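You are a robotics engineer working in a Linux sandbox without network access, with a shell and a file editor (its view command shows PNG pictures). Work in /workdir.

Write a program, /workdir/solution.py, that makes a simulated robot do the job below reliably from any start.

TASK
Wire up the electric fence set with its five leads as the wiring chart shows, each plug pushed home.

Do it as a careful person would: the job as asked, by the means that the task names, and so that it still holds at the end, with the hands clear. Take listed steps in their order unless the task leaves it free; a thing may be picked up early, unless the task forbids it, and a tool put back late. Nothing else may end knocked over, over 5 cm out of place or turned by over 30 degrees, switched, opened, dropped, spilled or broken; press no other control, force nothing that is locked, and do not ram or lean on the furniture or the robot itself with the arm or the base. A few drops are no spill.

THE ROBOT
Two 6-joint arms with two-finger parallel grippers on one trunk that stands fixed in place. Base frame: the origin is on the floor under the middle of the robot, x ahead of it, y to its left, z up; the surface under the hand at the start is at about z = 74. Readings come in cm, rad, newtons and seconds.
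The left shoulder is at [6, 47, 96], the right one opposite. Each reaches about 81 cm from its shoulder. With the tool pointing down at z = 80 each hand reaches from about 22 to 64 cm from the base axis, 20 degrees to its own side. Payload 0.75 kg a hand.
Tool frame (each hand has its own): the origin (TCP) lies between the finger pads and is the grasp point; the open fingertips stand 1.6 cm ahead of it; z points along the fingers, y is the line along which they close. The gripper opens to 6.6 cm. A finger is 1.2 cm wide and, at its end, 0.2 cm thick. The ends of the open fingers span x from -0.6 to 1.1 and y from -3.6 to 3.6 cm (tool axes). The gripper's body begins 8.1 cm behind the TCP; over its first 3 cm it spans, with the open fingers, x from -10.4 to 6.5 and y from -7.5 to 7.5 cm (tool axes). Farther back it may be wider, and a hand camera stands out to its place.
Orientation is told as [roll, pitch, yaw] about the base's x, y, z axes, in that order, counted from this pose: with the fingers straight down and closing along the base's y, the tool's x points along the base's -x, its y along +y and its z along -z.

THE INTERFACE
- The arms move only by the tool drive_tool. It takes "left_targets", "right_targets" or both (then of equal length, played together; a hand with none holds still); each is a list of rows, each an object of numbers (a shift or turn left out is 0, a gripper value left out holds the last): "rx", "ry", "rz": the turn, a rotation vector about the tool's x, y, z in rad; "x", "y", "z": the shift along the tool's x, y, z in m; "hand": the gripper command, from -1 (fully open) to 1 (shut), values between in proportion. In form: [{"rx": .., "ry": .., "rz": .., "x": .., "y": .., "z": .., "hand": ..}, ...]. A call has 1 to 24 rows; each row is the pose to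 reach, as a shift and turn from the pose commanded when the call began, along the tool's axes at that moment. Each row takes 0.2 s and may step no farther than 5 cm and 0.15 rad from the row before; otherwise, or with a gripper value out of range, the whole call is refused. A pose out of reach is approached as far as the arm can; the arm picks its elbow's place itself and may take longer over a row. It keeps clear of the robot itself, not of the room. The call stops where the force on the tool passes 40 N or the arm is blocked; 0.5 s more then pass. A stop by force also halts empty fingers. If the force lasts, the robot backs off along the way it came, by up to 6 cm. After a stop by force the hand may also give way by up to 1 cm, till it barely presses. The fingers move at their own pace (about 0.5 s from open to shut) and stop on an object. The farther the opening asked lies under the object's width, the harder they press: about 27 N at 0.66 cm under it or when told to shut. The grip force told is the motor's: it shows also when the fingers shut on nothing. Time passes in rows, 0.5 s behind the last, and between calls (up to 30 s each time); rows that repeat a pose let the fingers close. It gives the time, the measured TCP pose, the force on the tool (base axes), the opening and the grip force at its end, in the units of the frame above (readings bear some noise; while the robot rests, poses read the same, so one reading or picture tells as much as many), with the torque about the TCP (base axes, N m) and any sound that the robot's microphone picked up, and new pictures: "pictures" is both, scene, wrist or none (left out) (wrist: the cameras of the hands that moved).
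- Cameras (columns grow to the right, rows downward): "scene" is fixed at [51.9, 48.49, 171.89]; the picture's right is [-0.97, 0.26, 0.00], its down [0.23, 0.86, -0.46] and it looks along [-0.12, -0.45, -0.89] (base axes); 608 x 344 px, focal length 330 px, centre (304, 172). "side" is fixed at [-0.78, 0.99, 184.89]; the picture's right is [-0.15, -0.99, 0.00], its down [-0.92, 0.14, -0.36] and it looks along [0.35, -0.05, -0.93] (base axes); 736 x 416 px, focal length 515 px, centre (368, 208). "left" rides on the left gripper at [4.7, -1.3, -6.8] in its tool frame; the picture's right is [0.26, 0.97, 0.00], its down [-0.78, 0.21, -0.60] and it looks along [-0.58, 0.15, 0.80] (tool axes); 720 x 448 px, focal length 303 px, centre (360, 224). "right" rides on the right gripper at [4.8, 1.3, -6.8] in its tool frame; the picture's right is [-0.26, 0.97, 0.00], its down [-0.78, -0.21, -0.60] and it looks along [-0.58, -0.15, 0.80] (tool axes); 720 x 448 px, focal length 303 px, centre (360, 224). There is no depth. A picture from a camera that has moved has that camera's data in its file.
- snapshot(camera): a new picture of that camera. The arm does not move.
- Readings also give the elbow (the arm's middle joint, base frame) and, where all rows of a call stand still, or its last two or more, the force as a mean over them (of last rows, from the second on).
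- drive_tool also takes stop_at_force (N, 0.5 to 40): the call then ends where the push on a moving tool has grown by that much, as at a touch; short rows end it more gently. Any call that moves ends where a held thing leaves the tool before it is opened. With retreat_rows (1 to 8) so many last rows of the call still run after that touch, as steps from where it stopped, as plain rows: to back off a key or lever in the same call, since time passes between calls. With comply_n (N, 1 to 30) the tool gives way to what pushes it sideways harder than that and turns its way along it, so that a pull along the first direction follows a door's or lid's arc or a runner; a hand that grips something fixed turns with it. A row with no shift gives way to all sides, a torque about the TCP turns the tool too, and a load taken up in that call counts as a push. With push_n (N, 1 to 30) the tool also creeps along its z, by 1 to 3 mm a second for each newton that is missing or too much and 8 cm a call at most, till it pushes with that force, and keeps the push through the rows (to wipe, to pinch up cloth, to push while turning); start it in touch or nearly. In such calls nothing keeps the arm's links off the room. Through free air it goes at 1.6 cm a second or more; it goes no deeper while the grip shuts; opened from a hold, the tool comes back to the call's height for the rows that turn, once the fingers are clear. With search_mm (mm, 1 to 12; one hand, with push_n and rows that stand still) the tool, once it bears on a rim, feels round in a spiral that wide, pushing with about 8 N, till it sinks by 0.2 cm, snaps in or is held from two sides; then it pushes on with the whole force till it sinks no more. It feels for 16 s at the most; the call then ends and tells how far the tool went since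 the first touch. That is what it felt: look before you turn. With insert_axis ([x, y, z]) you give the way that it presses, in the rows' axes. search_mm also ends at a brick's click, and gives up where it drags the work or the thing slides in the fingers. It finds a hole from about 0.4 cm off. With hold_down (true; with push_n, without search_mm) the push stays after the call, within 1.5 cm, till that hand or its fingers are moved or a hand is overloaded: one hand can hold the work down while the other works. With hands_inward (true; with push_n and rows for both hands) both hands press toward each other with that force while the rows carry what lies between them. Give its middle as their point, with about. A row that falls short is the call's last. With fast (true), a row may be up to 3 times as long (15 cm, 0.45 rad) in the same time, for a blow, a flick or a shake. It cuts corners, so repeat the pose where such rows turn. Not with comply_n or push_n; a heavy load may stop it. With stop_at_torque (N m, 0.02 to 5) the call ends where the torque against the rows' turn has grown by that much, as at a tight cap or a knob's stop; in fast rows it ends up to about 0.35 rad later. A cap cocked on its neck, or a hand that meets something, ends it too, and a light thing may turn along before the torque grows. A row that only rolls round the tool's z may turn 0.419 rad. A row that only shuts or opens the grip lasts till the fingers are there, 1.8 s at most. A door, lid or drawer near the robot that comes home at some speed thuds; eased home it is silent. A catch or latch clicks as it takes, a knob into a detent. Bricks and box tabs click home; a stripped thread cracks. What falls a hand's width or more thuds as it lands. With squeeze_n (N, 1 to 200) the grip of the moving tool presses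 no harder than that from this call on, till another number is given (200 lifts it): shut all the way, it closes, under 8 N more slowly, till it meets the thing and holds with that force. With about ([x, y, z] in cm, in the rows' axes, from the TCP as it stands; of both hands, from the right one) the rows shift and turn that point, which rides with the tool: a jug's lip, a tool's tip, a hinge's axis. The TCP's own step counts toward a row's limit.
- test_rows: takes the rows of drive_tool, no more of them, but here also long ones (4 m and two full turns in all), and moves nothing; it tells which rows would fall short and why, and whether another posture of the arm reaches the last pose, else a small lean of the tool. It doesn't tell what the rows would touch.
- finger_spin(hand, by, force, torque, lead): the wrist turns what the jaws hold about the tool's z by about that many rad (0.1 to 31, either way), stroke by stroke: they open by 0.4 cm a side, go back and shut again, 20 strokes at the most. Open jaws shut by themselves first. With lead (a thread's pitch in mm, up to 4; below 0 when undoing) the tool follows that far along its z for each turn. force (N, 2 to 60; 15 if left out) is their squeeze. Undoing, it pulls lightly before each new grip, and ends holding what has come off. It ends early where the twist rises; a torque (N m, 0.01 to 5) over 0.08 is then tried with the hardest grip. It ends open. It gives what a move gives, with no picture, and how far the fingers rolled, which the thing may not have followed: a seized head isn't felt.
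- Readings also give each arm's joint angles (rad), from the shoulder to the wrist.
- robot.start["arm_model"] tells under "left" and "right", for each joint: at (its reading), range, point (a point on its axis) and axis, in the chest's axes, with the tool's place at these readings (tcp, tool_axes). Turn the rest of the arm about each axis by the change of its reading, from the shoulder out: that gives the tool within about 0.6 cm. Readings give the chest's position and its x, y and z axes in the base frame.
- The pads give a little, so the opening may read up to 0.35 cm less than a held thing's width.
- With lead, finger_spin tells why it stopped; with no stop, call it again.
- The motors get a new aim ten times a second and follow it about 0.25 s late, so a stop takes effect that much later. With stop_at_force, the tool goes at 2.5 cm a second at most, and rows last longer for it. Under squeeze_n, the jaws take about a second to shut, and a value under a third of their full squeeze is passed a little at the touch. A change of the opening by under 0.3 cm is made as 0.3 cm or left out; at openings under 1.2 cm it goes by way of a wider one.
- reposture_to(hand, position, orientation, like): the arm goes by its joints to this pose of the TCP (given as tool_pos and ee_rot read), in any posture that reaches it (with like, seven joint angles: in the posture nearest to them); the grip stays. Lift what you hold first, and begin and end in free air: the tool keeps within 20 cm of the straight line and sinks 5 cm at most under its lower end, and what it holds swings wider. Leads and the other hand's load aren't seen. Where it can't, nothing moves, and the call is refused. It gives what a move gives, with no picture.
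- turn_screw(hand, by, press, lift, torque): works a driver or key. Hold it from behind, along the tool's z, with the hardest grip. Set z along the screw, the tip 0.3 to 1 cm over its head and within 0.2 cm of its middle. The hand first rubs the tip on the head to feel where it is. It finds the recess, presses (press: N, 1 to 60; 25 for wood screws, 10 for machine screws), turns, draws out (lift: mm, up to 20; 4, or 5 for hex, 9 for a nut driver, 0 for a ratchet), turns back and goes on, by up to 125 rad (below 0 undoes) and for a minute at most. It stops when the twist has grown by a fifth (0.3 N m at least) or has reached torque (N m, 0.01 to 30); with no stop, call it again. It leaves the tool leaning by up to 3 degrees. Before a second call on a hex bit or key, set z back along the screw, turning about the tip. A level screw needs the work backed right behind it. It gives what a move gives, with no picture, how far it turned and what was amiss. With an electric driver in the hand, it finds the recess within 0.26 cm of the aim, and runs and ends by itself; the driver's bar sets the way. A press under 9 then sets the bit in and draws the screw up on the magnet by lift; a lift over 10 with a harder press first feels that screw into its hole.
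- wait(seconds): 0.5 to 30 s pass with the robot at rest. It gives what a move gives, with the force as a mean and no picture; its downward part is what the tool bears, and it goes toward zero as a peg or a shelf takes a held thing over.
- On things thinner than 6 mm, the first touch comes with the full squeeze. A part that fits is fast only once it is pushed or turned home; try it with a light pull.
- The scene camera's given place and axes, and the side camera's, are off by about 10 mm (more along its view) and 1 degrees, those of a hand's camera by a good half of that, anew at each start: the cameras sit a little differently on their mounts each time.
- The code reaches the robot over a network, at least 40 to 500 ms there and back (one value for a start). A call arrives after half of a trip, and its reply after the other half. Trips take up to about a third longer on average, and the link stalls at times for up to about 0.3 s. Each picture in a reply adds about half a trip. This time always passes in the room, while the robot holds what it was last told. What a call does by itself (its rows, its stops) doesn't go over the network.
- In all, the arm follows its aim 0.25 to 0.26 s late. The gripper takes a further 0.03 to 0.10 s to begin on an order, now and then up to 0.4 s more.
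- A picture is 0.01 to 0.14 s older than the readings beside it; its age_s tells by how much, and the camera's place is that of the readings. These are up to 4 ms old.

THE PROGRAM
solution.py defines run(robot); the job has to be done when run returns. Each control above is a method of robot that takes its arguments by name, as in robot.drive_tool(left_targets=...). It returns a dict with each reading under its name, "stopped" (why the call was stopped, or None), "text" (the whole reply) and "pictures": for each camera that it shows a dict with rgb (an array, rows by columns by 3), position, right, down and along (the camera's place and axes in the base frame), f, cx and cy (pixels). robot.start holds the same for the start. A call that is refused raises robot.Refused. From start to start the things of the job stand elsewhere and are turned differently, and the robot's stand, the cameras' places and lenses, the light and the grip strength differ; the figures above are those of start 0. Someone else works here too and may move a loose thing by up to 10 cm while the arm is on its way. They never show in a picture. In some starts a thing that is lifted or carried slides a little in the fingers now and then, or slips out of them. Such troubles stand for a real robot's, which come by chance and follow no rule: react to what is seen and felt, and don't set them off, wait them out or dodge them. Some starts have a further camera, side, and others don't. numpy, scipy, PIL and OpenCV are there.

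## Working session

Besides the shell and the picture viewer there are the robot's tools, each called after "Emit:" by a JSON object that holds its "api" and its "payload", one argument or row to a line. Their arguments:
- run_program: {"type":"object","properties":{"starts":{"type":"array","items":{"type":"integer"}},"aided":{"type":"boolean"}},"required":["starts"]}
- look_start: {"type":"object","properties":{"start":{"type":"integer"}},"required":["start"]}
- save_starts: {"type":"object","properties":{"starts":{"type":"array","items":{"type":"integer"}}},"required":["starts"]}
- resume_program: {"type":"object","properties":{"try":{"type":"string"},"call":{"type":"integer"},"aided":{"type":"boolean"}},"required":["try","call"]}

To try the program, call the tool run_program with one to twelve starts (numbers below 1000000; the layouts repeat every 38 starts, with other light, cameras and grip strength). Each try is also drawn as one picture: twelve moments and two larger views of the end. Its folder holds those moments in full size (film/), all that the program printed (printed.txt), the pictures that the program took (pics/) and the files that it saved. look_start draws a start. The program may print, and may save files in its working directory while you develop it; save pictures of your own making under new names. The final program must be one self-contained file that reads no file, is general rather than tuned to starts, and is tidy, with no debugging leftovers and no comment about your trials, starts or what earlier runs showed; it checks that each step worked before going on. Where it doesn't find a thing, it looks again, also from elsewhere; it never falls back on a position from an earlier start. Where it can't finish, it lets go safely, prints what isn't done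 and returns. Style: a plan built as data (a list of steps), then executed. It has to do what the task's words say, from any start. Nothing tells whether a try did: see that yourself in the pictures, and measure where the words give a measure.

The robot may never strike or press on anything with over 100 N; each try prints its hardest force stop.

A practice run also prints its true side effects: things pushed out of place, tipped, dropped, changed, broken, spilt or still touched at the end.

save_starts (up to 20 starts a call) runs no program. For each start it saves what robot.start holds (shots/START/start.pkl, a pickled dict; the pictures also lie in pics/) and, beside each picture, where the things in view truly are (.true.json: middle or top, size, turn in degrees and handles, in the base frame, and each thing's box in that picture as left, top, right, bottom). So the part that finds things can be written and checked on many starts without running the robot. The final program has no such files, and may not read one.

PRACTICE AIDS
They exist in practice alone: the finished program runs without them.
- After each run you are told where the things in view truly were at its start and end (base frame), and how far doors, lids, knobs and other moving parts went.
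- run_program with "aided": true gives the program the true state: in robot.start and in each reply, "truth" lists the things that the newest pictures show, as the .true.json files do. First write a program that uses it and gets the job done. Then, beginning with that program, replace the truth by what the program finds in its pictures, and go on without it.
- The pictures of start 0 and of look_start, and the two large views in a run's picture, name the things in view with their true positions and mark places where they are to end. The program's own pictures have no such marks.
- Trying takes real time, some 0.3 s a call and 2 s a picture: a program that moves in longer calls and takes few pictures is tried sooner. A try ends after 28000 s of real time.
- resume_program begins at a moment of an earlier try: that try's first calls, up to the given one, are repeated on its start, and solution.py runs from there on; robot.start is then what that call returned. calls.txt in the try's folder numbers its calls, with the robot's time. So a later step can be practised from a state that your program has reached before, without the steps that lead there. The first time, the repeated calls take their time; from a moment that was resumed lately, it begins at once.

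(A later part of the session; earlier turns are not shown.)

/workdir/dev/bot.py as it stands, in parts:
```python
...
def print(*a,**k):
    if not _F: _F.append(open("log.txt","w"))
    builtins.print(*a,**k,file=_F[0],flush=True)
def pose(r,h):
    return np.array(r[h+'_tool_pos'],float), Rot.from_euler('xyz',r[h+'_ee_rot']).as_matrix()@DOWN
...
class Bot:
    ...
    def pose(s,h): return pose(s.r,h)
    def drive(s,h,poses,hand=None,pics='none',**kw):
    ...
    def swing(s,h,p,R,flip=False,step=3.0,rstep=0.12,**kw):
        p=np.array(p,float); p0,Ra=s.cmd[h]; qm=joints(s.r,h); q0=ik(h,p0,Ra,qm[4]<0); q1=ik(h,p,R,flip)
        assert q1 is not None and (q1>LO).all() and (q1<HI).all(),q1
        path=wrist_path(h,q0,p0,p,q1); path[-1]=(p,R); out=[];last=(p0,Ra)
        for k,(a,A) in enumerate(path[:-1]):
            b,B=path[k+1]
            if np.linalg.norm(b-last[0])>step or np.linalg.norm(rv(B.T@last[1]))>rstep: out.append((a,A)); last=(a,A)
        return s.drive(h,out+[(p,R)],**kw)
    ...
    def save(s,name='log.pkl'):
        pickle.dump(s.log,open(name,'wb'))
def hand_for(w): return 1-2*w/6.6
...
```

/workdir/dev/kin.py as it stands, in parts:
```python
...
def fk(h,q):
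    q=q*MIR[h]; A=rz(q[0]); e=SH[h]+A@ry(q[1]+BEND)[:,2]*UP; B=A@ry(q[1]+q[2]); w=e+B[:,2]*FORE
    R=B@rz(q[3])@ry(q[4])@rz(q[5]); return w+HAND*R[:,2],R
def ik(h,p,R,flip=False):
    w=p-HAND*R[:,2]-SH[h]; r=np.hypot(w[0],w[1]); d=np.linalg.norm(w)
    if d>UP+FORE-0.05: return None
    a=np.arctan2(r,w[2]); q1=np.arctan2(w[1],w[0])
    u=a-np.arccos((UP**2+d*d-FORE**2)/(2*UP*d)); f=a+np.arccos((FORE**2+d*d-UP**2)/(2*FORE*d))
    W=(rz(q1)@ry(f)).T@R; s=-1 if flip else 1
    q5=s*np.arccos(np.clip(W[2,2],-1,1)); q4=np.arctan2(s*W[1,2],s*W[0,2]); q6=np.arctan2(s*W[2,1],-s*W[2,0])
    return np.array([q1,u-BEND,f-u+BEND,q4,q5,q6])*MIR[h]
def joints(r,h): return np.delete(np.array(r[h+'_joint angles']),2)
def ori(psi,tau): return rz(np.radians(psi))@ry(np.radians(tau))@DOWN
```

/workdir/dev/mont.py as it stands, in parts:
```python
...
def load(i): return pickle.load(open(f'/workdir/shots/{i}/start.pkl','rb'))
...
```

View /workdir/dev/t.png

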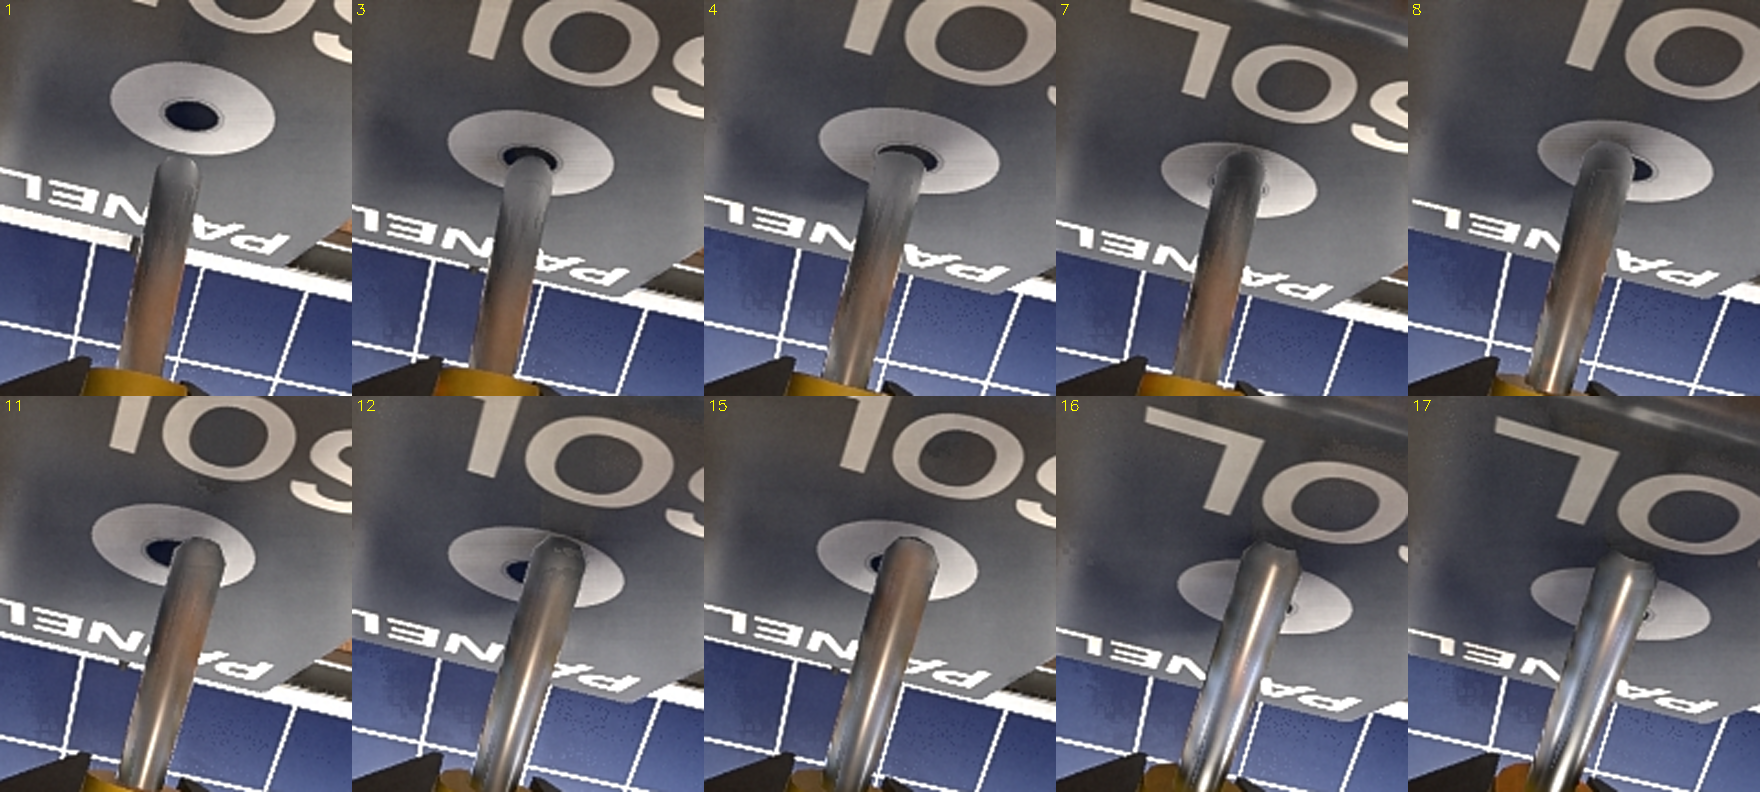

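```bash
cd /workdir; cat >> dev/kin.py <<'E'
def jac(h,q):
    p,R=fk(h,q); J=np.zeros((6,6))
    for k in range(6):
        a,A=fk(h,q+1e-5*np.eye(6)[k]); J[:3,k]=(a-p)/1e-5/100; J[3:,k]=Rot.from_matrix(A@R.T).as_rotvec()/1e-5
    return J
E
cat > dev/a8.py <<'E'
import sys; sys.path.insert(0,'/workdir/dev')
from bot import *
from builtins import print
for fs in (['005_start0'],['010_start0'],['007_start0'],['007_start2'],['007_start7'],['007_start8']):
  for hh in ('left','right'):
    D=[]
    for f in fs:
      for h,r,c in pickle.load(open(f'runs/{f}/log.pkl','rb')):
        if c is None or r['stopped']: continue
        if h=='both': c=c[hh]
        elif h!=hh: continue
        fl=joints(r,hh)[4]<0
        qm=ik(hh,*pose(r,hh),fl); qc=ik(hh,*c,fl)
        D.append((qc-qm,-jac(hh,qm).T@np.r_[r[hh+'_wrist_force'],r[hh+'_ft_torque']]))
    if len(D)<5: continue
    D=np.array(D); s=''
    for j in range(6):
        a=np.polyfit(D[:,0,j],D[:,1,j],1); s+='%6.1f %5.2f (%.2f) | '%(a[0],a[1],np.std(np.polyval(a,D[:,0,j])-D[:,1,j]))
    print(fs,hh,s)
E
python3 dev/a8.py
cat > solution.py <<'E'
import sys; sys.path.insert(0,'/workdir/dev')
from bot import *
def run(robot):
    b=Bot(robot); h='left'; R=ori(0,-65); p=np.array([44,12,92.])
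    b.swing(h,p,R,flip=True,step=4.5,rstep=0.14,hand=hand_for(1.3))
    q0=ik(h,p,R,True); rng=np.random.default_rng(0)
    def go(dq,rows=1):
        b.drive(h,[fk(h,q0+d) for d in dq]); 
    one=np.array([0.5,1,1,1,1,1])*1e-3
    for a in list(range(0,31,5))+list(range(25,-31,-5))+[-20,-10,0,2,4,6,8,10,12,14]: go([a*one])
    robot.wait(seconds=3); go([14*one])
    for k in range(8):
        d=rng.normal(0,10,6)*one
        go([d+s*one*np.array([1,1,-1,1,1,1]) for s in (24,-20,16,-13,10,-7,4,0)])
    b.save()
E
```

```text
['005_start0'] left -155.6 -0.50 (0.52) |   74.7  0.04 (1.28) |  155.7  0.22 (0.59) |    8.3  0.13 (0.28) |  166.4 -1.69 (0.84) |    3.0 -0.03 (0.03) | 
['010_start0'] left  110.5  0.69 (0.60) |  131.5  1.26 (0.73) |  206.3  0.43 (1.22) |   17.4  0.20 (0.29) |  134.5  0.03 (0.86) |    1.6  0.02 (0.04) | 
['007_start0'] left   49.7  0.16 (0.38) |    3.4 -0.06 (0.75) |  169.7  1.03 (0.66) |  -11.9 -0.18 (0.14) |   22.2  0.53 (0.98) |   -0.6 -0.02 (0.03) | 
['007_start0'] right   69.8  0.03 (0.23) |   12.5  0.16 (0.45) |  154.0  0.08 (0.59) |  -12.8 -0.05 (0.15) |   45.0  0.15 (0.79) |   -2.4 -0.01 (0.03) | 
['007_start2'] left   54.3  0.08 (0.50) |   -1.0  0.00 (0.80) |   93.1  0.55 (1.31) |  -15.5 -0.19 (0.21) |   14.1  0.43 (0.87) |   -2.1 -0.01 (0.01) | 
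['007_start2'] right   60.5 -0.16 (0.29) |   16.6  0.10 (0.58) |   96.5 -0.07 (1.18) |  -10.4 -0.11 (0.17) |   39.3  0.23 (0.75) |   -0.4 -0.01 (0.03) | 
['007_start7'] left   77.7  0.29 (0.38) |   15.8  0.16 (0.70) |  163.9  0.30 (0.73) |   -6.8 -0.12 (0.19) |   -0.4  0.56 (1.01) |    0.0 -0.02 (0.01) | 
['007_start7'] right   41.1  0.10 (0.31) |   13.0  0.11 (0.55) |  112.0  0.06 (0.74) |    2.4 -0.08 (0.17) |    2.9  0.16 (0.78) |    0.1 -0.01 (0.03) | 
['007_start8'] left   54.3  0.14 (0.43) |   12.2  0.06 (0.69) |   85.9 -0.31 (1.43) |    4.3 -0.02 (0.17) |   49.7  0.69 (0.67) |   -0.3 -0.02 (0.01) | 
['007_start8'] right    3.6  0.14 (0.28) |   -0.5  0.25 (0.55) |  127.6  0.20 (0.95) |    2.8  0.04 (0.17) |    6.7  0.24 (0.74) |   -0.3 -0.01 (0.03) | 
```

Emit:
{"api": "run_program", "payload": {
  "starts": [8,3],
  "aided": true
}}

```text
start 8: the program ran to its end; ended at 65 s after 40 calls; force stops 0; side effects: none; picture: runs/011_start8/film.png
truly, at the start (base frame, cm): yellow lead middle [43.3, 19.9, 74.3]; yellow jack plug middle [44.9, 37.5, 74.7], turned 175.0 degrees; yellow jack plug middle [41.7, 2.3, 74.7], turned 175.0 degrees; blue lead middle [35.6, 19.5, 74.3]; blue jack plug middle [33.3, 37.1, 74.7], turned -173.0 degrees; blue jack plug middle [37.9, 2.0, 74.7], turned -173.0 degrees; black lead middle [30.2, -6.8, 74.3]; black jack plug middle [32.5, 7.2, 74.7], turned 171.0 degrees; black jack plug middle [27.9, -20.8, 74.7], turned 171.0 degrees; red lead middle [39.6, -25.4, 74.3]; red jack plug middle [39.4, -7.7, 74.7], turned -179.0 degrees; red jack plug middle [39.9, -43.1, 74.7], turned -179.0 degrees; green lead middle [44.9, -26.3, 74.3]; green jack plug middle [46.4, -8.7, 74.7], turned 175.0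 degrees; green jack plug middle [43.4, -43.9, 74.7], turned 175.0 degrees
truly, at the end (base frame, cm): yellow lead middle [43.3, 19.9, 74.3]; yellow jack plug middle [44.9, 37.5, 74.7], turned 175.0 degrees; yellow jack plug middle [41.7, 2.3, 74.7], turned 175.0 degrees; blue lead middle [35.6, 19.5, 74.3]; blue jack plug middle [33.3, 37.1, 74.7], turned -173.0 degrees; blue jack plug middle [37.9, 2.0, 74.7], turned -173.0 degrees; black lead middle [30.2, -6.8, 74.3]; black jack plug middle [32.5, 7.2, 74.7], turned 171.0 degrees; black jack plug middle [27.9, -20.8, 74.7], turned 171.0 degrees; red lead middle [39.6, -25.4, 74.3]; red jack plug middle [39.4, -7.7, 74.7], turned -179.0 degrees; red jack plug middle [39.9, -43.1, 74.7], turned -179.0 degrees; green lead middle [44.9, -26.3, 74.3]; green jack plug middle [46.4, -8.7, 74.7], turned 175.0 degrees; green jack plug middle [43.4, -43.9, 74.7], turned 175.0 degrees; wiring chart middle [81.5, -1.8, 87.4], turned -82.0 degrees

start 3: the program ran to its end; ended at 48 s after 40 calls; force stops 0; side effects: none; picture: runs/011_start3/film.png
truly, at the start (base frame, cm): yellow lead middle [38.8, 17.5, 74.3]; yellow jack plug middle [40.5, 35.1, 74.7], turned 174.0 degrees; yellow jack plug middle [37.1, -0.1, 74.7], turned 174.0 degrees; blue lead middle [22.7, 7.0, 74.3]; blue jack plug middle [23.0, 24.7, 74.7], turned 179.0 degrees; blue jack plug middle [22.5, -10.7, 74.7], turned 179.0 degrees; black lead middle [28.0, -18.4, 74.3]; black jack plug middle [29.6, -4.2, 74.7], turned 174.0 degrees; black jack plug middle [26.5, -32.5, 74.7], turned 174.0 degrees; red lead middle [32.7, -25.1, 74.3]; red jack plug middle [33.6, -7.4, 74.7], turned 177.0 degrees; red jack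 plug middle [31.9, -42.8, 74.7], turned 177.0 degrees; green lead middle [38.4, -34.5, 74.3]; green jack plug middle [36.2, -17.0, 74.7], turned -173.0 degrees; green jack plug middle [40.7, -52.1, 74.7], turned -173.0 degrees; wiring chart middle [71.8, -23.0, 87.4], turned -99.0 degrees
truly, at the end (base frame, cm): yellow lead middle [38.8, 17.5, 74.3]; yellow jack plug middle [40.5, 35.1, 74.7], turned 174.0 degrees; yellow jack plug middle [37.1, -0.1, 74.7], turned 174.0 degrees; blue lead middle [22.7, 7.0, 74.3]; blue jack plug middle [23.0, 24.7, 74.7], turned 179.0 degrees; blue jack plug middle [22.5, -10.7, 74.7], turned 179.0 degrees; black lead middle [28.0, -18.4, 74.3]; black jack plug middle [29.6, -4.2, 74.7], turned 174.0 degrees; black jack plug middle [26.5, -32.5, 74.7], turned 174.0 degrees; red lead middle [32.7, -25.1, 74.3]; red jack plug middle [33.6, -7.4, 74.7], turned 177.0 degrees; red jack plug middle [31.9, -42.8, 74.7], turned 177.0 degrees; green lead middle [38.4, -34.5, 74.3]; green jack plug middle [36.2, -17.0, 74.7], turned -173.0 degrees; green jack plug middle [40.7, -52.1, 74.7], turned -173.0 degrees; wiring chart middle [71.8, -23.0, 87.4], turned -99.0 degrees
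```

```bash
cd /workdir; cat > dev/a9.py <<'E'
import sys; sys.path.insert(0,'/workdir/dev')
from bot import *
from builtins import print
np.set_printoptions(precision=1,suppress=True,linewidth=190,formatter={'float':lambda x:'%5.1f'%x})
h='left'; q0=ik(h,np.array([44,12,92.]),ori(0,-65),True)
Ls=[pickle.load(open(f'runs/011_start{i}/log.pkl','rb')) for i in (8,3)]
for A in zip(*Ls):
    s=''
    for _,r,c in A:
        qm=ik(h,*pose(r,h),True); qc=ik(h,*c,True); s+=f' {1000*(qm-q0)} {10*(pose(r,h)[0]-c[0])}'
    print('%5.1f'%(1000*(qc-q0)[1]),s)
E
python3 dev/a9.py
```

```text
  0.0  [  1.8 -17.5   6.6   6.6   2.4  -0.0] [ -1.7   0.6   5.5] [ -1.4 -22.8  17.0  -3.2   5.5   9.8] [ -1.6   2.8   5.7]
  0.0  [  2.3 -15.1   4.0   6.4  -0.6   0.9] [ -1.4   0.3   5.5] [ -0.8 -21.4  14.4   0.7   2.1   8.5] [ -1.5   2.9   5.7]
  5.0  [  3.4 -13.4   3.8  17.8   0.8  -2.9] [ -0.3   0.6   8.3] [  0.3 -12.6  12.3   3.9   1.7   6.4] [  0.3   2.5   6.8]
 10.0  [  4.2  -9.6   4.0  18.1   9.2   0.7] [  1.2  -1.1  10.6] [  3.9  -7.2  12.7   7.4   3.2  13.5] [  0.9   1.3   8.6]
 15.0  [  6.4  -3.9   7.5  20.8  12.3   6.1] [  1.7  -1.4  11.1] [  7.1  -1.2  13.1  13.0   5.3  18.8] [  1.4   0.3   9.7]
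 20.0  [  9.1   0.6  12.5  30.3  17.9  12.4] [  1.4  -1.3  10.8] [  7.6   2.8  20.5  10.6  13.2  35.6] [  2.1   0.4  10.0]
 25.0  [  9.4   7.1  20.5  27.4  26.1  22.6] [  2.1  -0.9   9.6] [ 12.6  10.0  22.3  25.1  16.2  29.6] [  1.3  -0.1   8.9]
 30.0  [ 12.9  15.3  21.4  41.7  25.7  20.2] [  2.0  -0.6   8.8] [ 13.3  11.2  25.0  28.4  24.5  35.3] [  2.3  -1.0  11.3]
 25.0  [ 11.7  15.3  23.4  33.0  30.1  17.2] [  0.1  -0.7   3.7] [ 13.3  11.2  25.9  30.5  25.4  23.9] [ -0.3  -0.3   5.7]
 20.0  [  9.6  15.9  23.2  23.0  25.1  21.4] [ -0.7   0.2   0.2] [ 11.6  11.5  27.4  19.7  23.6  28.9] [ -1.6   0.3   1.6]
 15.0  [  6.3  15.2  20.6  21.4  26.2  14.1] [ -1.4   0.7  -3.7] [  9.9  11.3  22.9  21.5  22.2  13.1] [ -2.7   0.4  -2.1]
 10.0  [  4.4  15.7  14.5  16.3  19.0   4.5] [ -1.4   0.8  -5.8] [  9.7  11.2  21.4   7.6  11.1  15.7] [ -3.2   0.9  -3.9]
  5.0  [  3.9  15.4   8.3  13.7   6.8   2.5] [ -1.8   1.3  -7.3] [  6.8  11.2  15.6   8.5   3.2  13.5] [ -3.3   2.0  -6.5]
  0.0  [  2.1  15.8   5.4   7.9   4.5  -4.9] [ -2.5   1.2 -10.8] [  3.0  11.3  11.7   5.3   4.5   4.6] [ -3.5   2.0 -10.2]
 -5.0  [ -3.5  14.7   3.6  -0.9   6.3  -1.8] [ -2.1   1.8 -14.0] [ -0.5   9.4   6.8   1.4   2.3  -2.6] [ -3.4   2.1 -12.2]
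-10.0  [ -3.5  15.3  -7.6  -3.5  -4.4 -11.4] [ -1.9   0.5 -14.6] [ -1.9   9.3   0.5  -7.7 -11.8  -3.7] [ -2.9   2.5 -12.9]
-15.0  [ -3.2  12.7 -10.1  -7.9  -6.0 -17.7] [ -3.4  -0.5 -17.1] [ -4.9   6.6  -7.5  -5.6 -14.0 -17.8] [ -2.8   2.1 -14.3]
-20.0  [ -6.5   9.0 -18.0  -7.8 -15.6 -28.1] [ -2.7   0.2 -17.0] [ -5.9   1.5  -9.7 -10.1 -18.4 -20.8] [ -3.7   2.0 -15.3]
-25.0  [ -8.6   1.7 -17.1 -21.2 -23.7 -17.5] [ -3.0   1.0 -16.5] [-10.5  -6.2  -9.7 -21.7 -17.3 -18.9] [ -3.5   2.2 -15.5]
-30.0  [ -9.9  -3.9 -20.7 -21.1 -25.4 -33.3] [ -3.9   0.6 -17.6] [-11.5 -10.6 -16.0 -25.6 -24.4 -22.8] [ -3.7   1.6 -15.3]
-20.0  [ -9.2  -5.5 -19.9 -19.2 -24.0 -23.8] [ -0.3   0.7  -6.9] [-11.3 -10.4 -17.7 -23.2 -21.9 -16.5] [  0.3   1.2  -4.9]
-10.0  [ -2.7  -5.9 -11.9  -6.8 -12.7  -8.3] [ -0.6  -0.5  -1.5] [ -3.7 -10.5 -16.0 -13.0 -17.7  -2.3] [  0.9  -1.0   3.3]
  0.0  [ -1.6  -6.3  -2.6  -4.6  -0.4   2.2] [  1.3  -0.6   4.5] [  0.3 -10.8  -2.6   0.5  -7.8   5.7] [  0.8   0.2   6.9]
  2.0  [  1.2  -4.7  -2.6  -2.6  -0.7   7.2] [  1.1  -1.4   5.5] [  2.3 -10.1   1.2  -0.6  -7.1  11.7] [  0.5   0.2   7.4]
  4.0  [  1.3  -5.2  -1.9   5.4   2.1   5.6] [  1.3  -1.1   6.4] [  2.6 -10.5   1.4   3.9   1.7  11.0] [  0.6  -1.0   8.2]
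  6.0  [  2.7  -1.5  -2.4   6.6   1.3  11.8] [  1.7  -1.5   6.7] [  2.3 -10.6   1.8   5.1   3.6   8.6] [  1.4  -1.1   9.8]
  8.0  [  2.1  -2.2   4.2   4.7   7.3  12.8] [  1.7  -0.8   6.7] [  2.3  -7.3   1.9   9.0   3.4   8.3] [  2.0  -0.6   9.8]
 10.0  [  2.3  -1.7   5.5   3.0   7.5  17.2] [  2.4  -0.8   8.2] [  5.4  -4.8   2.8   8.9   2.4  11.1] [  1.7  -1.4  10.4]
 12.0  [  4.5   1.0   6.2  22.5   7.7   3.8] [  1.3   0.3   6.4] [  5.0  -3.5   4.0  11.5   4.4  11.9] [  2.3  -1.1  10.9]
 14.0  [  6.5   1.7   9.1  14.0  10.2  19.0] [  1.4  -1.0   7.9] [  5.5  -2.5   6.7  12.5  13.8  15.0] [  2.1  -2.1  10.5]
 14.0  [  6.1   1.8  13.3  14.5  16.5  16.3] [  0.6  -0.7   5.8] [  4.5  -1.6  10.5  10.1  16.0  16.4] [  1.9  -1.3   8.9]
 -1.3  [  1.9   2.9   7.0   9.9  -1.4  -0.5] [ -1.3   0.0  -3.7] [ -0.1  -0.3   5.6   1.5  -7.0   5.7] [  0.4   0.4  -0.1]
  9.5  [  8.2   6.0  -9.9  -2.5  -3.5  -7.0] [ -0.8  -0.9   1.1] [  6.9   6.8  -6.5  -6.1  -4.8  -1.9] [ -0.6   0.3   0.2]
 -2.2  [-11.5   7.0 -16.9   1.7  -4.8  -6.9] [ -0.1  -0.1  -4.3] [ -9.2   7.0 -10.9  -8.9  -8.4   9.2] [ -1.0   0.1  -4.5]
 10.4  [  3.1   7.5  -9.0  18.8  -8.8   4.5] [  0.6  -1.6   3.4] [  3.8   9.7  -8.8  18.8  -9.0   4.9] [  0.3  -1.7   2.3]
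  0.9  [  5.3   7.5  -9.6  -4.3  -4.6   2.3] [ -0.4  -0.2  -3.1] [  6.0   8.5  -5.3  -9.6  -6.7   7.6] [ -0.9   0.5  -4.1]
 -2.1  [ -4.1   8.1  -9.6  16.5   2.8  -5.8] [ -0.0  -1.1  -3.9] [ -5.4   7.6   1.5   4.3   3.8  10.4] [ -0.5   0.9  -5.8]
 -1.3  [ -4.3   7.1  -2.6  23.2  -8.3   9.9] [  1.0  -1.9  -2.3] [ -1.5   7.1   6.9  15.8 -14.6  19.6] [ -0.6  -0.2  -3.7]
  7.8  [ 10.8   7.6   1.4   4.3  13.9  16.5] [ -1.6  -1.1  -0.3] [  5.6   7.2   1.3  -1.0  14.7  19.8] [  0.5   0.2   0.4]
```

```bash
cd /workdir; ls; ls dev runs; cat dev/kin.py; cat dev/bot.py
```

```text
dev
pics
runs
shots
solution.py
start0
dev:
__pycache__
a1.py
a2.py
a3.py
a4.py
a5.py
a6.py
a7.py
a8.py
a9.py
base.py
bot.py
e1.py
kin.py
m_scene_0.png
m_scene_1.png
m_scene_2.png
m_scene_3.png
m_scene_4.png
m_side_0.png
m_side_1.png
m_side_2.png
m_side_3.png
m_side_4.png
mont.py
t.png
tile.py
truth.py

runs:
002_start1
004_start0
005_start0
006_start0
007_start0
007_start2
007_start7
007_start8
008_start8
009_start8
010_start0
011_start3
011_start8
import numpy as np
from scipy.spatial.transform import Rotation as Rot
DOWN=np.diag([-1.,1,-1])
def ry(a):
    c,s=np.cos(a),np.sin(a); return np.array([[c,0,s],[0,1,0],[-s,0,c]])
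def rz(a):
    c,s=np.cos(a),np.sin(a); return np.array([[c,-s,0],[s,c,0],[0,0,1]])
UP,FORE,HAND,BEND=np.hypot(30,6),30.0,20.0,np.arctan2(6,30)
SH={'left':np.array([6.,47,96]),'right':np.array([6.,-47,96])}
MIR={'left':np.array([-1,1,1,-1,1,-1.]),'right':np.ones(6)}
LO=np.array([-3.054,-1.815,0.035,-3.054,-1.833,-3.054]);HI=np.array([3.054,1.222,3.107,3.054,2.199,3.054])
def fk(h,q):
    q=q*MIR[h]; A=rz(q[0]); e=SH[h]+A@ry(q[1]+BEND)[:,2]*UP; B=A@ry(q[1]+q[2]); w=e+B[:,2]*FORE
    R=B@rz(q[3])@ry(q[4])@rz(q[5]); return w+HAND*R[:,2],R
def ik(h,p,R,flip=False):
    w=p-HAND*R[:,2]-SH[h]; r=np.hypot(w[0],w[1]); d=np.linalg.norm(w)
    if d>UP+FORE-0.05: return None
    a=np.arctan2(r,w[2]); q1=np.arctan2(w[1],w[0])
    u=a-np.arccos((UP**2+d*d-FORE**2)/(2*UP*d)); f=a+np.arccos((FORE**2+d*d-UP**2)/(2*FORE*d))
    W=(rz(q1)@ry(f)).T@R; s=-1 if flip else 1
    q5=s*np.arccos(np.clip(W[2,2],-1,1)); q4=np.arctan2(s*W[1,2],s*W[0,2]); q6=np.arctan2(s*W[2,1],-s*W[2,0])
    return np.array([q1,u-BEND,f-u+BEND,q4,q5,q6])*MIR[h]
def joints(r,h): return np.delete(np.array(r[h+'_joint angles']),2)
def ori(psi,tau): return rz(np.radians(psi))@ry(np.radians(tau))@DOWN
def jac(h,q):
    p,R=fk(h,q); J=np.zeros((6,6))
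    for k in range(6):
        a,A=fk(h,q+1e-5*np.eye(6)[k]); J[:3,k]=(a-p)/1e-5/100; J[3:,k]=Rot.from_matrix(A@R.T).as_rotvec()/1e-5
    return J
import time, pickle, os, sys
sys.path.insert(0,'/workdir/dev')
import numpy as np, cv2
from kin import *
np.set_printoptions(precision=2,suppress=True,linewidth=170)
import builtins
_F=[]
def print(*a,**k):
    if not _F: _F.append(open("log.txt","w"))
    builtins.print(*a,**k,file=_F[0],flush=True)
def pose(r,h):
    return np.array(r[h+'_tool_pos'],float), Rot.from_euler('xyz',r[h+'_ee_rot']).as_matrix()@DOWN
def rpy(R): return Rot.from_matrix(R@DOWN).as_euler('xyz').tolist()
def rv(R): return Rot.from_matrix(R).as_rotvec()
def rot(v): return Rot.from_rotvec(v).as_matrix()
def wrist_path(h,q0,p0,p1,q1,n=60):
    out=[];q=q0.copy()
    for s in np.linspace(0,1,n+1)[1:]:
        p=p0+(p1-p0)*s; q[3:]=q0[3:]+(q1[3:]-q0[3:])*s
        for _ in range(4):
            c=fk(h,q)[0]; J=np.array([(fk(h,q+1e-4*np.eye(6)[k])[0]-c)/1e-4 for k in range(3)]).T
            q[:3]+=np.linalg.solve(J.T@J+np.eye(3),J.T@(p-c))
        out.append((p,fk(h,q)[1]))
    return out
class Bot:
    def __init__(s,robot):
        s.robot=robot; s.r=robot.start; s.log=[]
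        s.cmd={h:pose(s.r,h) for h in('left','right')}
    def pose(s,h): return pose(s.r,h)
    def drive(s,h,poses,hand=None,pics='none',**kw):
        for i in range(0,len(poses),24):
            p0,Ra=s.cmd[h]; rows=[]
            for p,R in poses[i:i+24]:
                row=dict(zip(['x','y','z','rx','ry','rz'],map(float,np.r_[Ra.T@(p-p0)/100,rv(Ra.T@R)])))
                if hand is not None: row['hand']=float(hand)
                rows.append(row)
            t=time.time()
            r=s.robot.drive_tool(**{h+'_targets':rows},pictures=pics if i+24>=len(poses) else 'none',**kw)
            s.r=r; s.cmd[h]=(p,R); s.log.append((h,r,(p,R)))
            pm,Rm=pose(r,h)
            print(f"[{len(s.log)}] t={r['t']:.1f} real={time.time()-t:.1f} {h} n={len(rows)} cmd={p} err={pm-p} rot={np.degrees(rv(Rm@R.T))} F={r[h+'_wrist_force']} w={r[h+'_gripper_width']} g={r[h+'_finger_force']} q={joints(r,h)} stop={r['stopped']}")
            extra=[l for l in r['text'].split('\n') if not l.startswith(('t:','left_','right_','chest','left joints','right joints'))]
            if extra: print('     ',extra)
            if r['stopped'] or 'out of reach' in r['text'] or 'push_n' in kw or 'comply_n' in kw:
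                s.cmd[h]=(pm,Rm); break
        return r
    def line(s,h,p,R=None,step=3.0,rstep=0.12,hold=0,**kw):
        p0,Ra=s.cmd[h]; p=np.array(p,float); R=Ra if R is None else R; w=rv(Ra.T@R)
        n=max(1,int(np.ceil(max(np.linalg.norm(p-p0)/step,np.linalg.norm(w)/rstep))))
        return s.drive(h,[(p0+(p-p0)*k/n,Ra@rot(w*k/n)) for k in list(range(1,n+1))+[n]*hold],**kw)
    def swing(s,h,p,R,flip=False,step=3.0,rstep=0.12,**kw):
        p=np.array(p,float); p0,Ra=s.cmd[h]; qm=joints(s.r,h); q0=ik(h,p0,Ra,qm[4]<0); q1=ik(h,p,R,flip)
        assert q1 is not None and (q1>LO).all() and (q1<HI).all(),q1
        path=wrist_path(h,q0,p0,p,q1); path[-1]=(p,R); out=[];last=(p0,Ra)
        for k,(a,A) in enumerate(path[:-1]):
            b,B=path[k+1]
            if np.linalg.norm(b-last[0])>step or np.linalg.norm(rv(B.T@last[1]))>rstep: out.append((a,A)); last=(a,A)
        return s.drive(h,out+[(p,R)],**kw)
    def nudge(s,h,p,R=None,gain=1.0,**kw):
        pm,Rm=s.pose(h); p0,Ra=s.cmd[h]
        return s.line(h,p0+gain*(np.array(p)-pm),Ra if R is None else rot(gain*rv(R@Rm.T))@Ra,**kw)
    def snap(s,c):
        r=s.robot.snapshot(camera=c); s.log.append(('snap',r,None)); return r
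    def truth(s,r,name):
        for t in r.get('truth',[]):
            if name in t['name'] and 'plug' in t['name']: print('   T',{k:v for k,v in t.items() if k not in('size',)})
    def save(s,name='log.pkl'):
        pickle.dump(s.log,open(name,'wb'))
def hand_for(w): return 1-2*w/6.6
PLAY=np.array([4,18,10,12,8,8])*1e-3
def fine(b,h,p,R,n=1,hold=1,**kw):
    fl=joints(b.r,h)[4]<0; pm,Rm=b.pose(h); qm=ik(h,pm,Rm,fl); rows=[]
    for k in list(range(1,n+1))+[n]*hold:
        a=pm+(p-pm)*k/n; A=rot(rv(R@Rm.T)*k/n)@Rm; q=ik(h,a,A,fl); e=ik(h,p,R,fl)-qm
        c,C=fk(h,q+PLAY*np.clip(e/0.002,-1,1)); rows.append((c,C))
    r=b.drive(h,rows,**kw); pm,Rm=b.pose(h); print('      fine err',pm-p,np.degrees(rv(Rm@R.T)))
    return r
```

```bash
cd /workdir; cat solution.py; cat dev/a2.py; cat dev/tile.py; cat dev/mont.py; cat dev/truth.py
```

```text
import sys; sys.path.insert(0,'/workdir/dev')
from bot import *
def run(robot):
    b=Bot(robot); h='left'; R=ori(0,-65); p=np.array([44,12,92.])
    b.swing(h,p,R,flip=True,step=4.5,rstep=0.14,hand=hand_for(1.3))
    q0=ik(h,p,R,True); rng=np.random.default_rng(0)
    def go(dq,rows=1):
        b.drive(h,[fk(h,q0+d) for d in dq]); 
    one=np.array([0.5,1,1,1,1,1])*1e-3
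    for a in list(range(0,31,5))+list(range(25,-31,-5))+[-20,-10,0,2,4,6,8,10,12,14]: go([a*one])
    robot.wait(seconds=3); go([14*one])
    for k in range(8):
        d=rng.normal(0,10,6)*one
        go([d+s*one*np.array([1,1,-1,1,1,1]) for s in (24,-20,16,-13,10,-7,4,0)])
    b.save()
import sys; sys.path.insert(0,'/workdir/dev')
from kin import *; from mont import load
import pickle,json,cv2
np.set_printoptions(precision=2,suppress=True,linewidth=160)
from scipy.optimize import least_squares
def proj(c,X,dx=np.zeros(6)):
    R=Rot.from_rotvec(dx[3:]).as_matrix()@np.array([c['right'],c['down'],c['along']]).T
    Y=(X-c['position']-dx[:3])@R
    return Y[:,:2]/Y[:,2:]*c['f']+[c['cx'],c['cy']]
def calib(i,h):
    s=load(i); c=s['pictures'][h]; H,W=c['rgb'].shape[:2]
    T=json.load(open(f'shots/{i}/pics/000_{h}.true.json'))['things']
    T=[t for t in T if 'plug' in t['name'] and 'box' in t and t['box'][0]>1 and t['box'][1]>1 and t['box'][2]<W-2]
    X=np.array([t['centre'] for t in T]); u=np.array([[(t['box'][0]+t['box'][2])/2,(t['box'][1]+t['box'][3])/2] for t in T])
    o=least_squares(lambda d:np.r_[(proj(c,X,d)-u).ravel()/1,d[:3]/0.8],np.zeros(6),loss='soft_l1')
    return c,o.x
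def ortho(c,d,z,x0=42,x1=68,y0=-55,y1=42,k=15):
    ys,xs=np.meshgrid(np.arange(y1,y0,-1/k),np.arange(x1,x0,-1/k))
    u=proj(c,np.c_[xs.ravel(),ys.ravel(),np.full(xs.size,z)],d).reshape(*xs.shape,2).astype(np.float32)
    return cv2.remap(c['rgb'],u[...,0],u[...,1],cv2.INTER_CUBIC)
if __name__=='__main__':
    cl,dl=calib(0,'left'); cr,dr=calib(0,'right')
    for a,b in [((270,234),(604,138)),((311,241),(664,122))]:
        o=least_squares(lambda X:np.r_[proj(cl,X[None],dl)[0]-a,proj(cr,X[None],dr)[0]-b],[52,0,80.]); print(o.x,o.fun)
    from tile import tile
    ims=[ortho(*calib(i,'side'),79.7,x0=46,x1=66) for i in (0,2,6,8,22,13,10)]
    tile(ims,1,labels=(0,2,6,8,22,13,10),scale=0.8)
import sys,cv2,numpy as np
def tile(ims,cols=2,out='/workdir/dev/t.png',scale=1.0,labels=None):
    ims=[cv2.imread(i) if isinstance(i,str) else i[...,::-1].copy() for i in ims]
    H=max(i.shape[0] for i in ims);W=max(i.shape[1] for i in ims)
    ims=[cv2.copyMakeBorder(i,0,H-i.shape[0],0,W-i.shape[1],0) for i in ims]
    if scale!=1: ims=[cv2.resize(i,None,fx=scale,fy=scale,interpolation=cv2.INTER_AREA if scale<1 else cv2.INTER_CUBIC) for i in ims]
    if labels:
        for i,l in zip(ims,labels): cv2.putText(i,str(l),(3,14),0,0.5,(0,255,255),1)
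    while len(ims)%cols: ims.append(np.zeros_like(ims[0]))
    cv2.imwrite(out,np.vstack([np.hstack(ims[k:k+cols]) for k in range(0,len(ims),cols)]))
if __name__=='__main__':
    fs=sys.argv[3:]
    tile(fs,int(sys.argv[1]),scale=float(sys.argv[2]),labels=[f.split('/')[-1][:-4] for f in fs])
import pickle,sys,numpy as np,cv2
from PIL import Image
def load(i): return pickle.load(open(f'/workdir/shots/{i}/start.pkl','rb'))
if __name__=='__main__':
    for i in range(38):
        s=load(i)
        print(i,{c:(p['rgb'].shape[:2],np.round(p['position']).tolist(),round(p['f'])) for c,p in s['pictures'].items() if c in('scene','side')}, s['pictures']['left']['rgb'].shape, s['pictures']['left']['f'],s['chest position'])
    for cam in ['scene','side']:
        ims=[]
        for i in range(38):
            s=load(i)
            if cam in s['pictures']:
                im=cv2.resize(s['pictures'][cam]['rgb'],(640,360))
                im=im.copy();cv2.putText(im,str(i),(5,25),0,1,(255,255,0),2)
                ims.append(im)
        for k in range(0,len(ims),9):
            g=ims[k:k+9]
            while len(g)<9: g.append(np.zeros_like(ims[0]))
            Image.fromarray(np.vstack([np.hstack(g[r*3:r*3+3]) for r in range(3)])).save(f'dev/m_{cam}_{k//9}.png')
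import json,glob,numpy as np
def truth(i):
    T={}
    for f in glob.glob(f'/workdir/shots/{i}/pics/*.true.json'):
        for t in json.load(open(f))['things']:
            T[(t['name'],tuple(t['centre']))]=t
    return list(T.values())
if __name__=='__main__':
    names=set()
    for i in range(38):
        T=truth(i)
        names|={t['name'] for t in T}
        s=f'{i:2d} '
        for c in ['yellow','blue','black','red','green']:
            P=sorted([t for t in T if t['name']==c+' jack plug'],key=lambda t:-t['centre'][1])
            s+=c[0:3]+' '+' '.join('(%4.0f,%4.0f)'%(t['centre'][0],t['centre'][1]) for t in P)+' %4.0f '%((P[0]['yaw'])%360-180)
        ch=([t for t in T if t['name']=='wiring chart']+[{'centre':0,'yaw':0}])[0]
        print(s,ch['centre'],ch['yaw'],P[0]['centre'][2])
    print(names)
```

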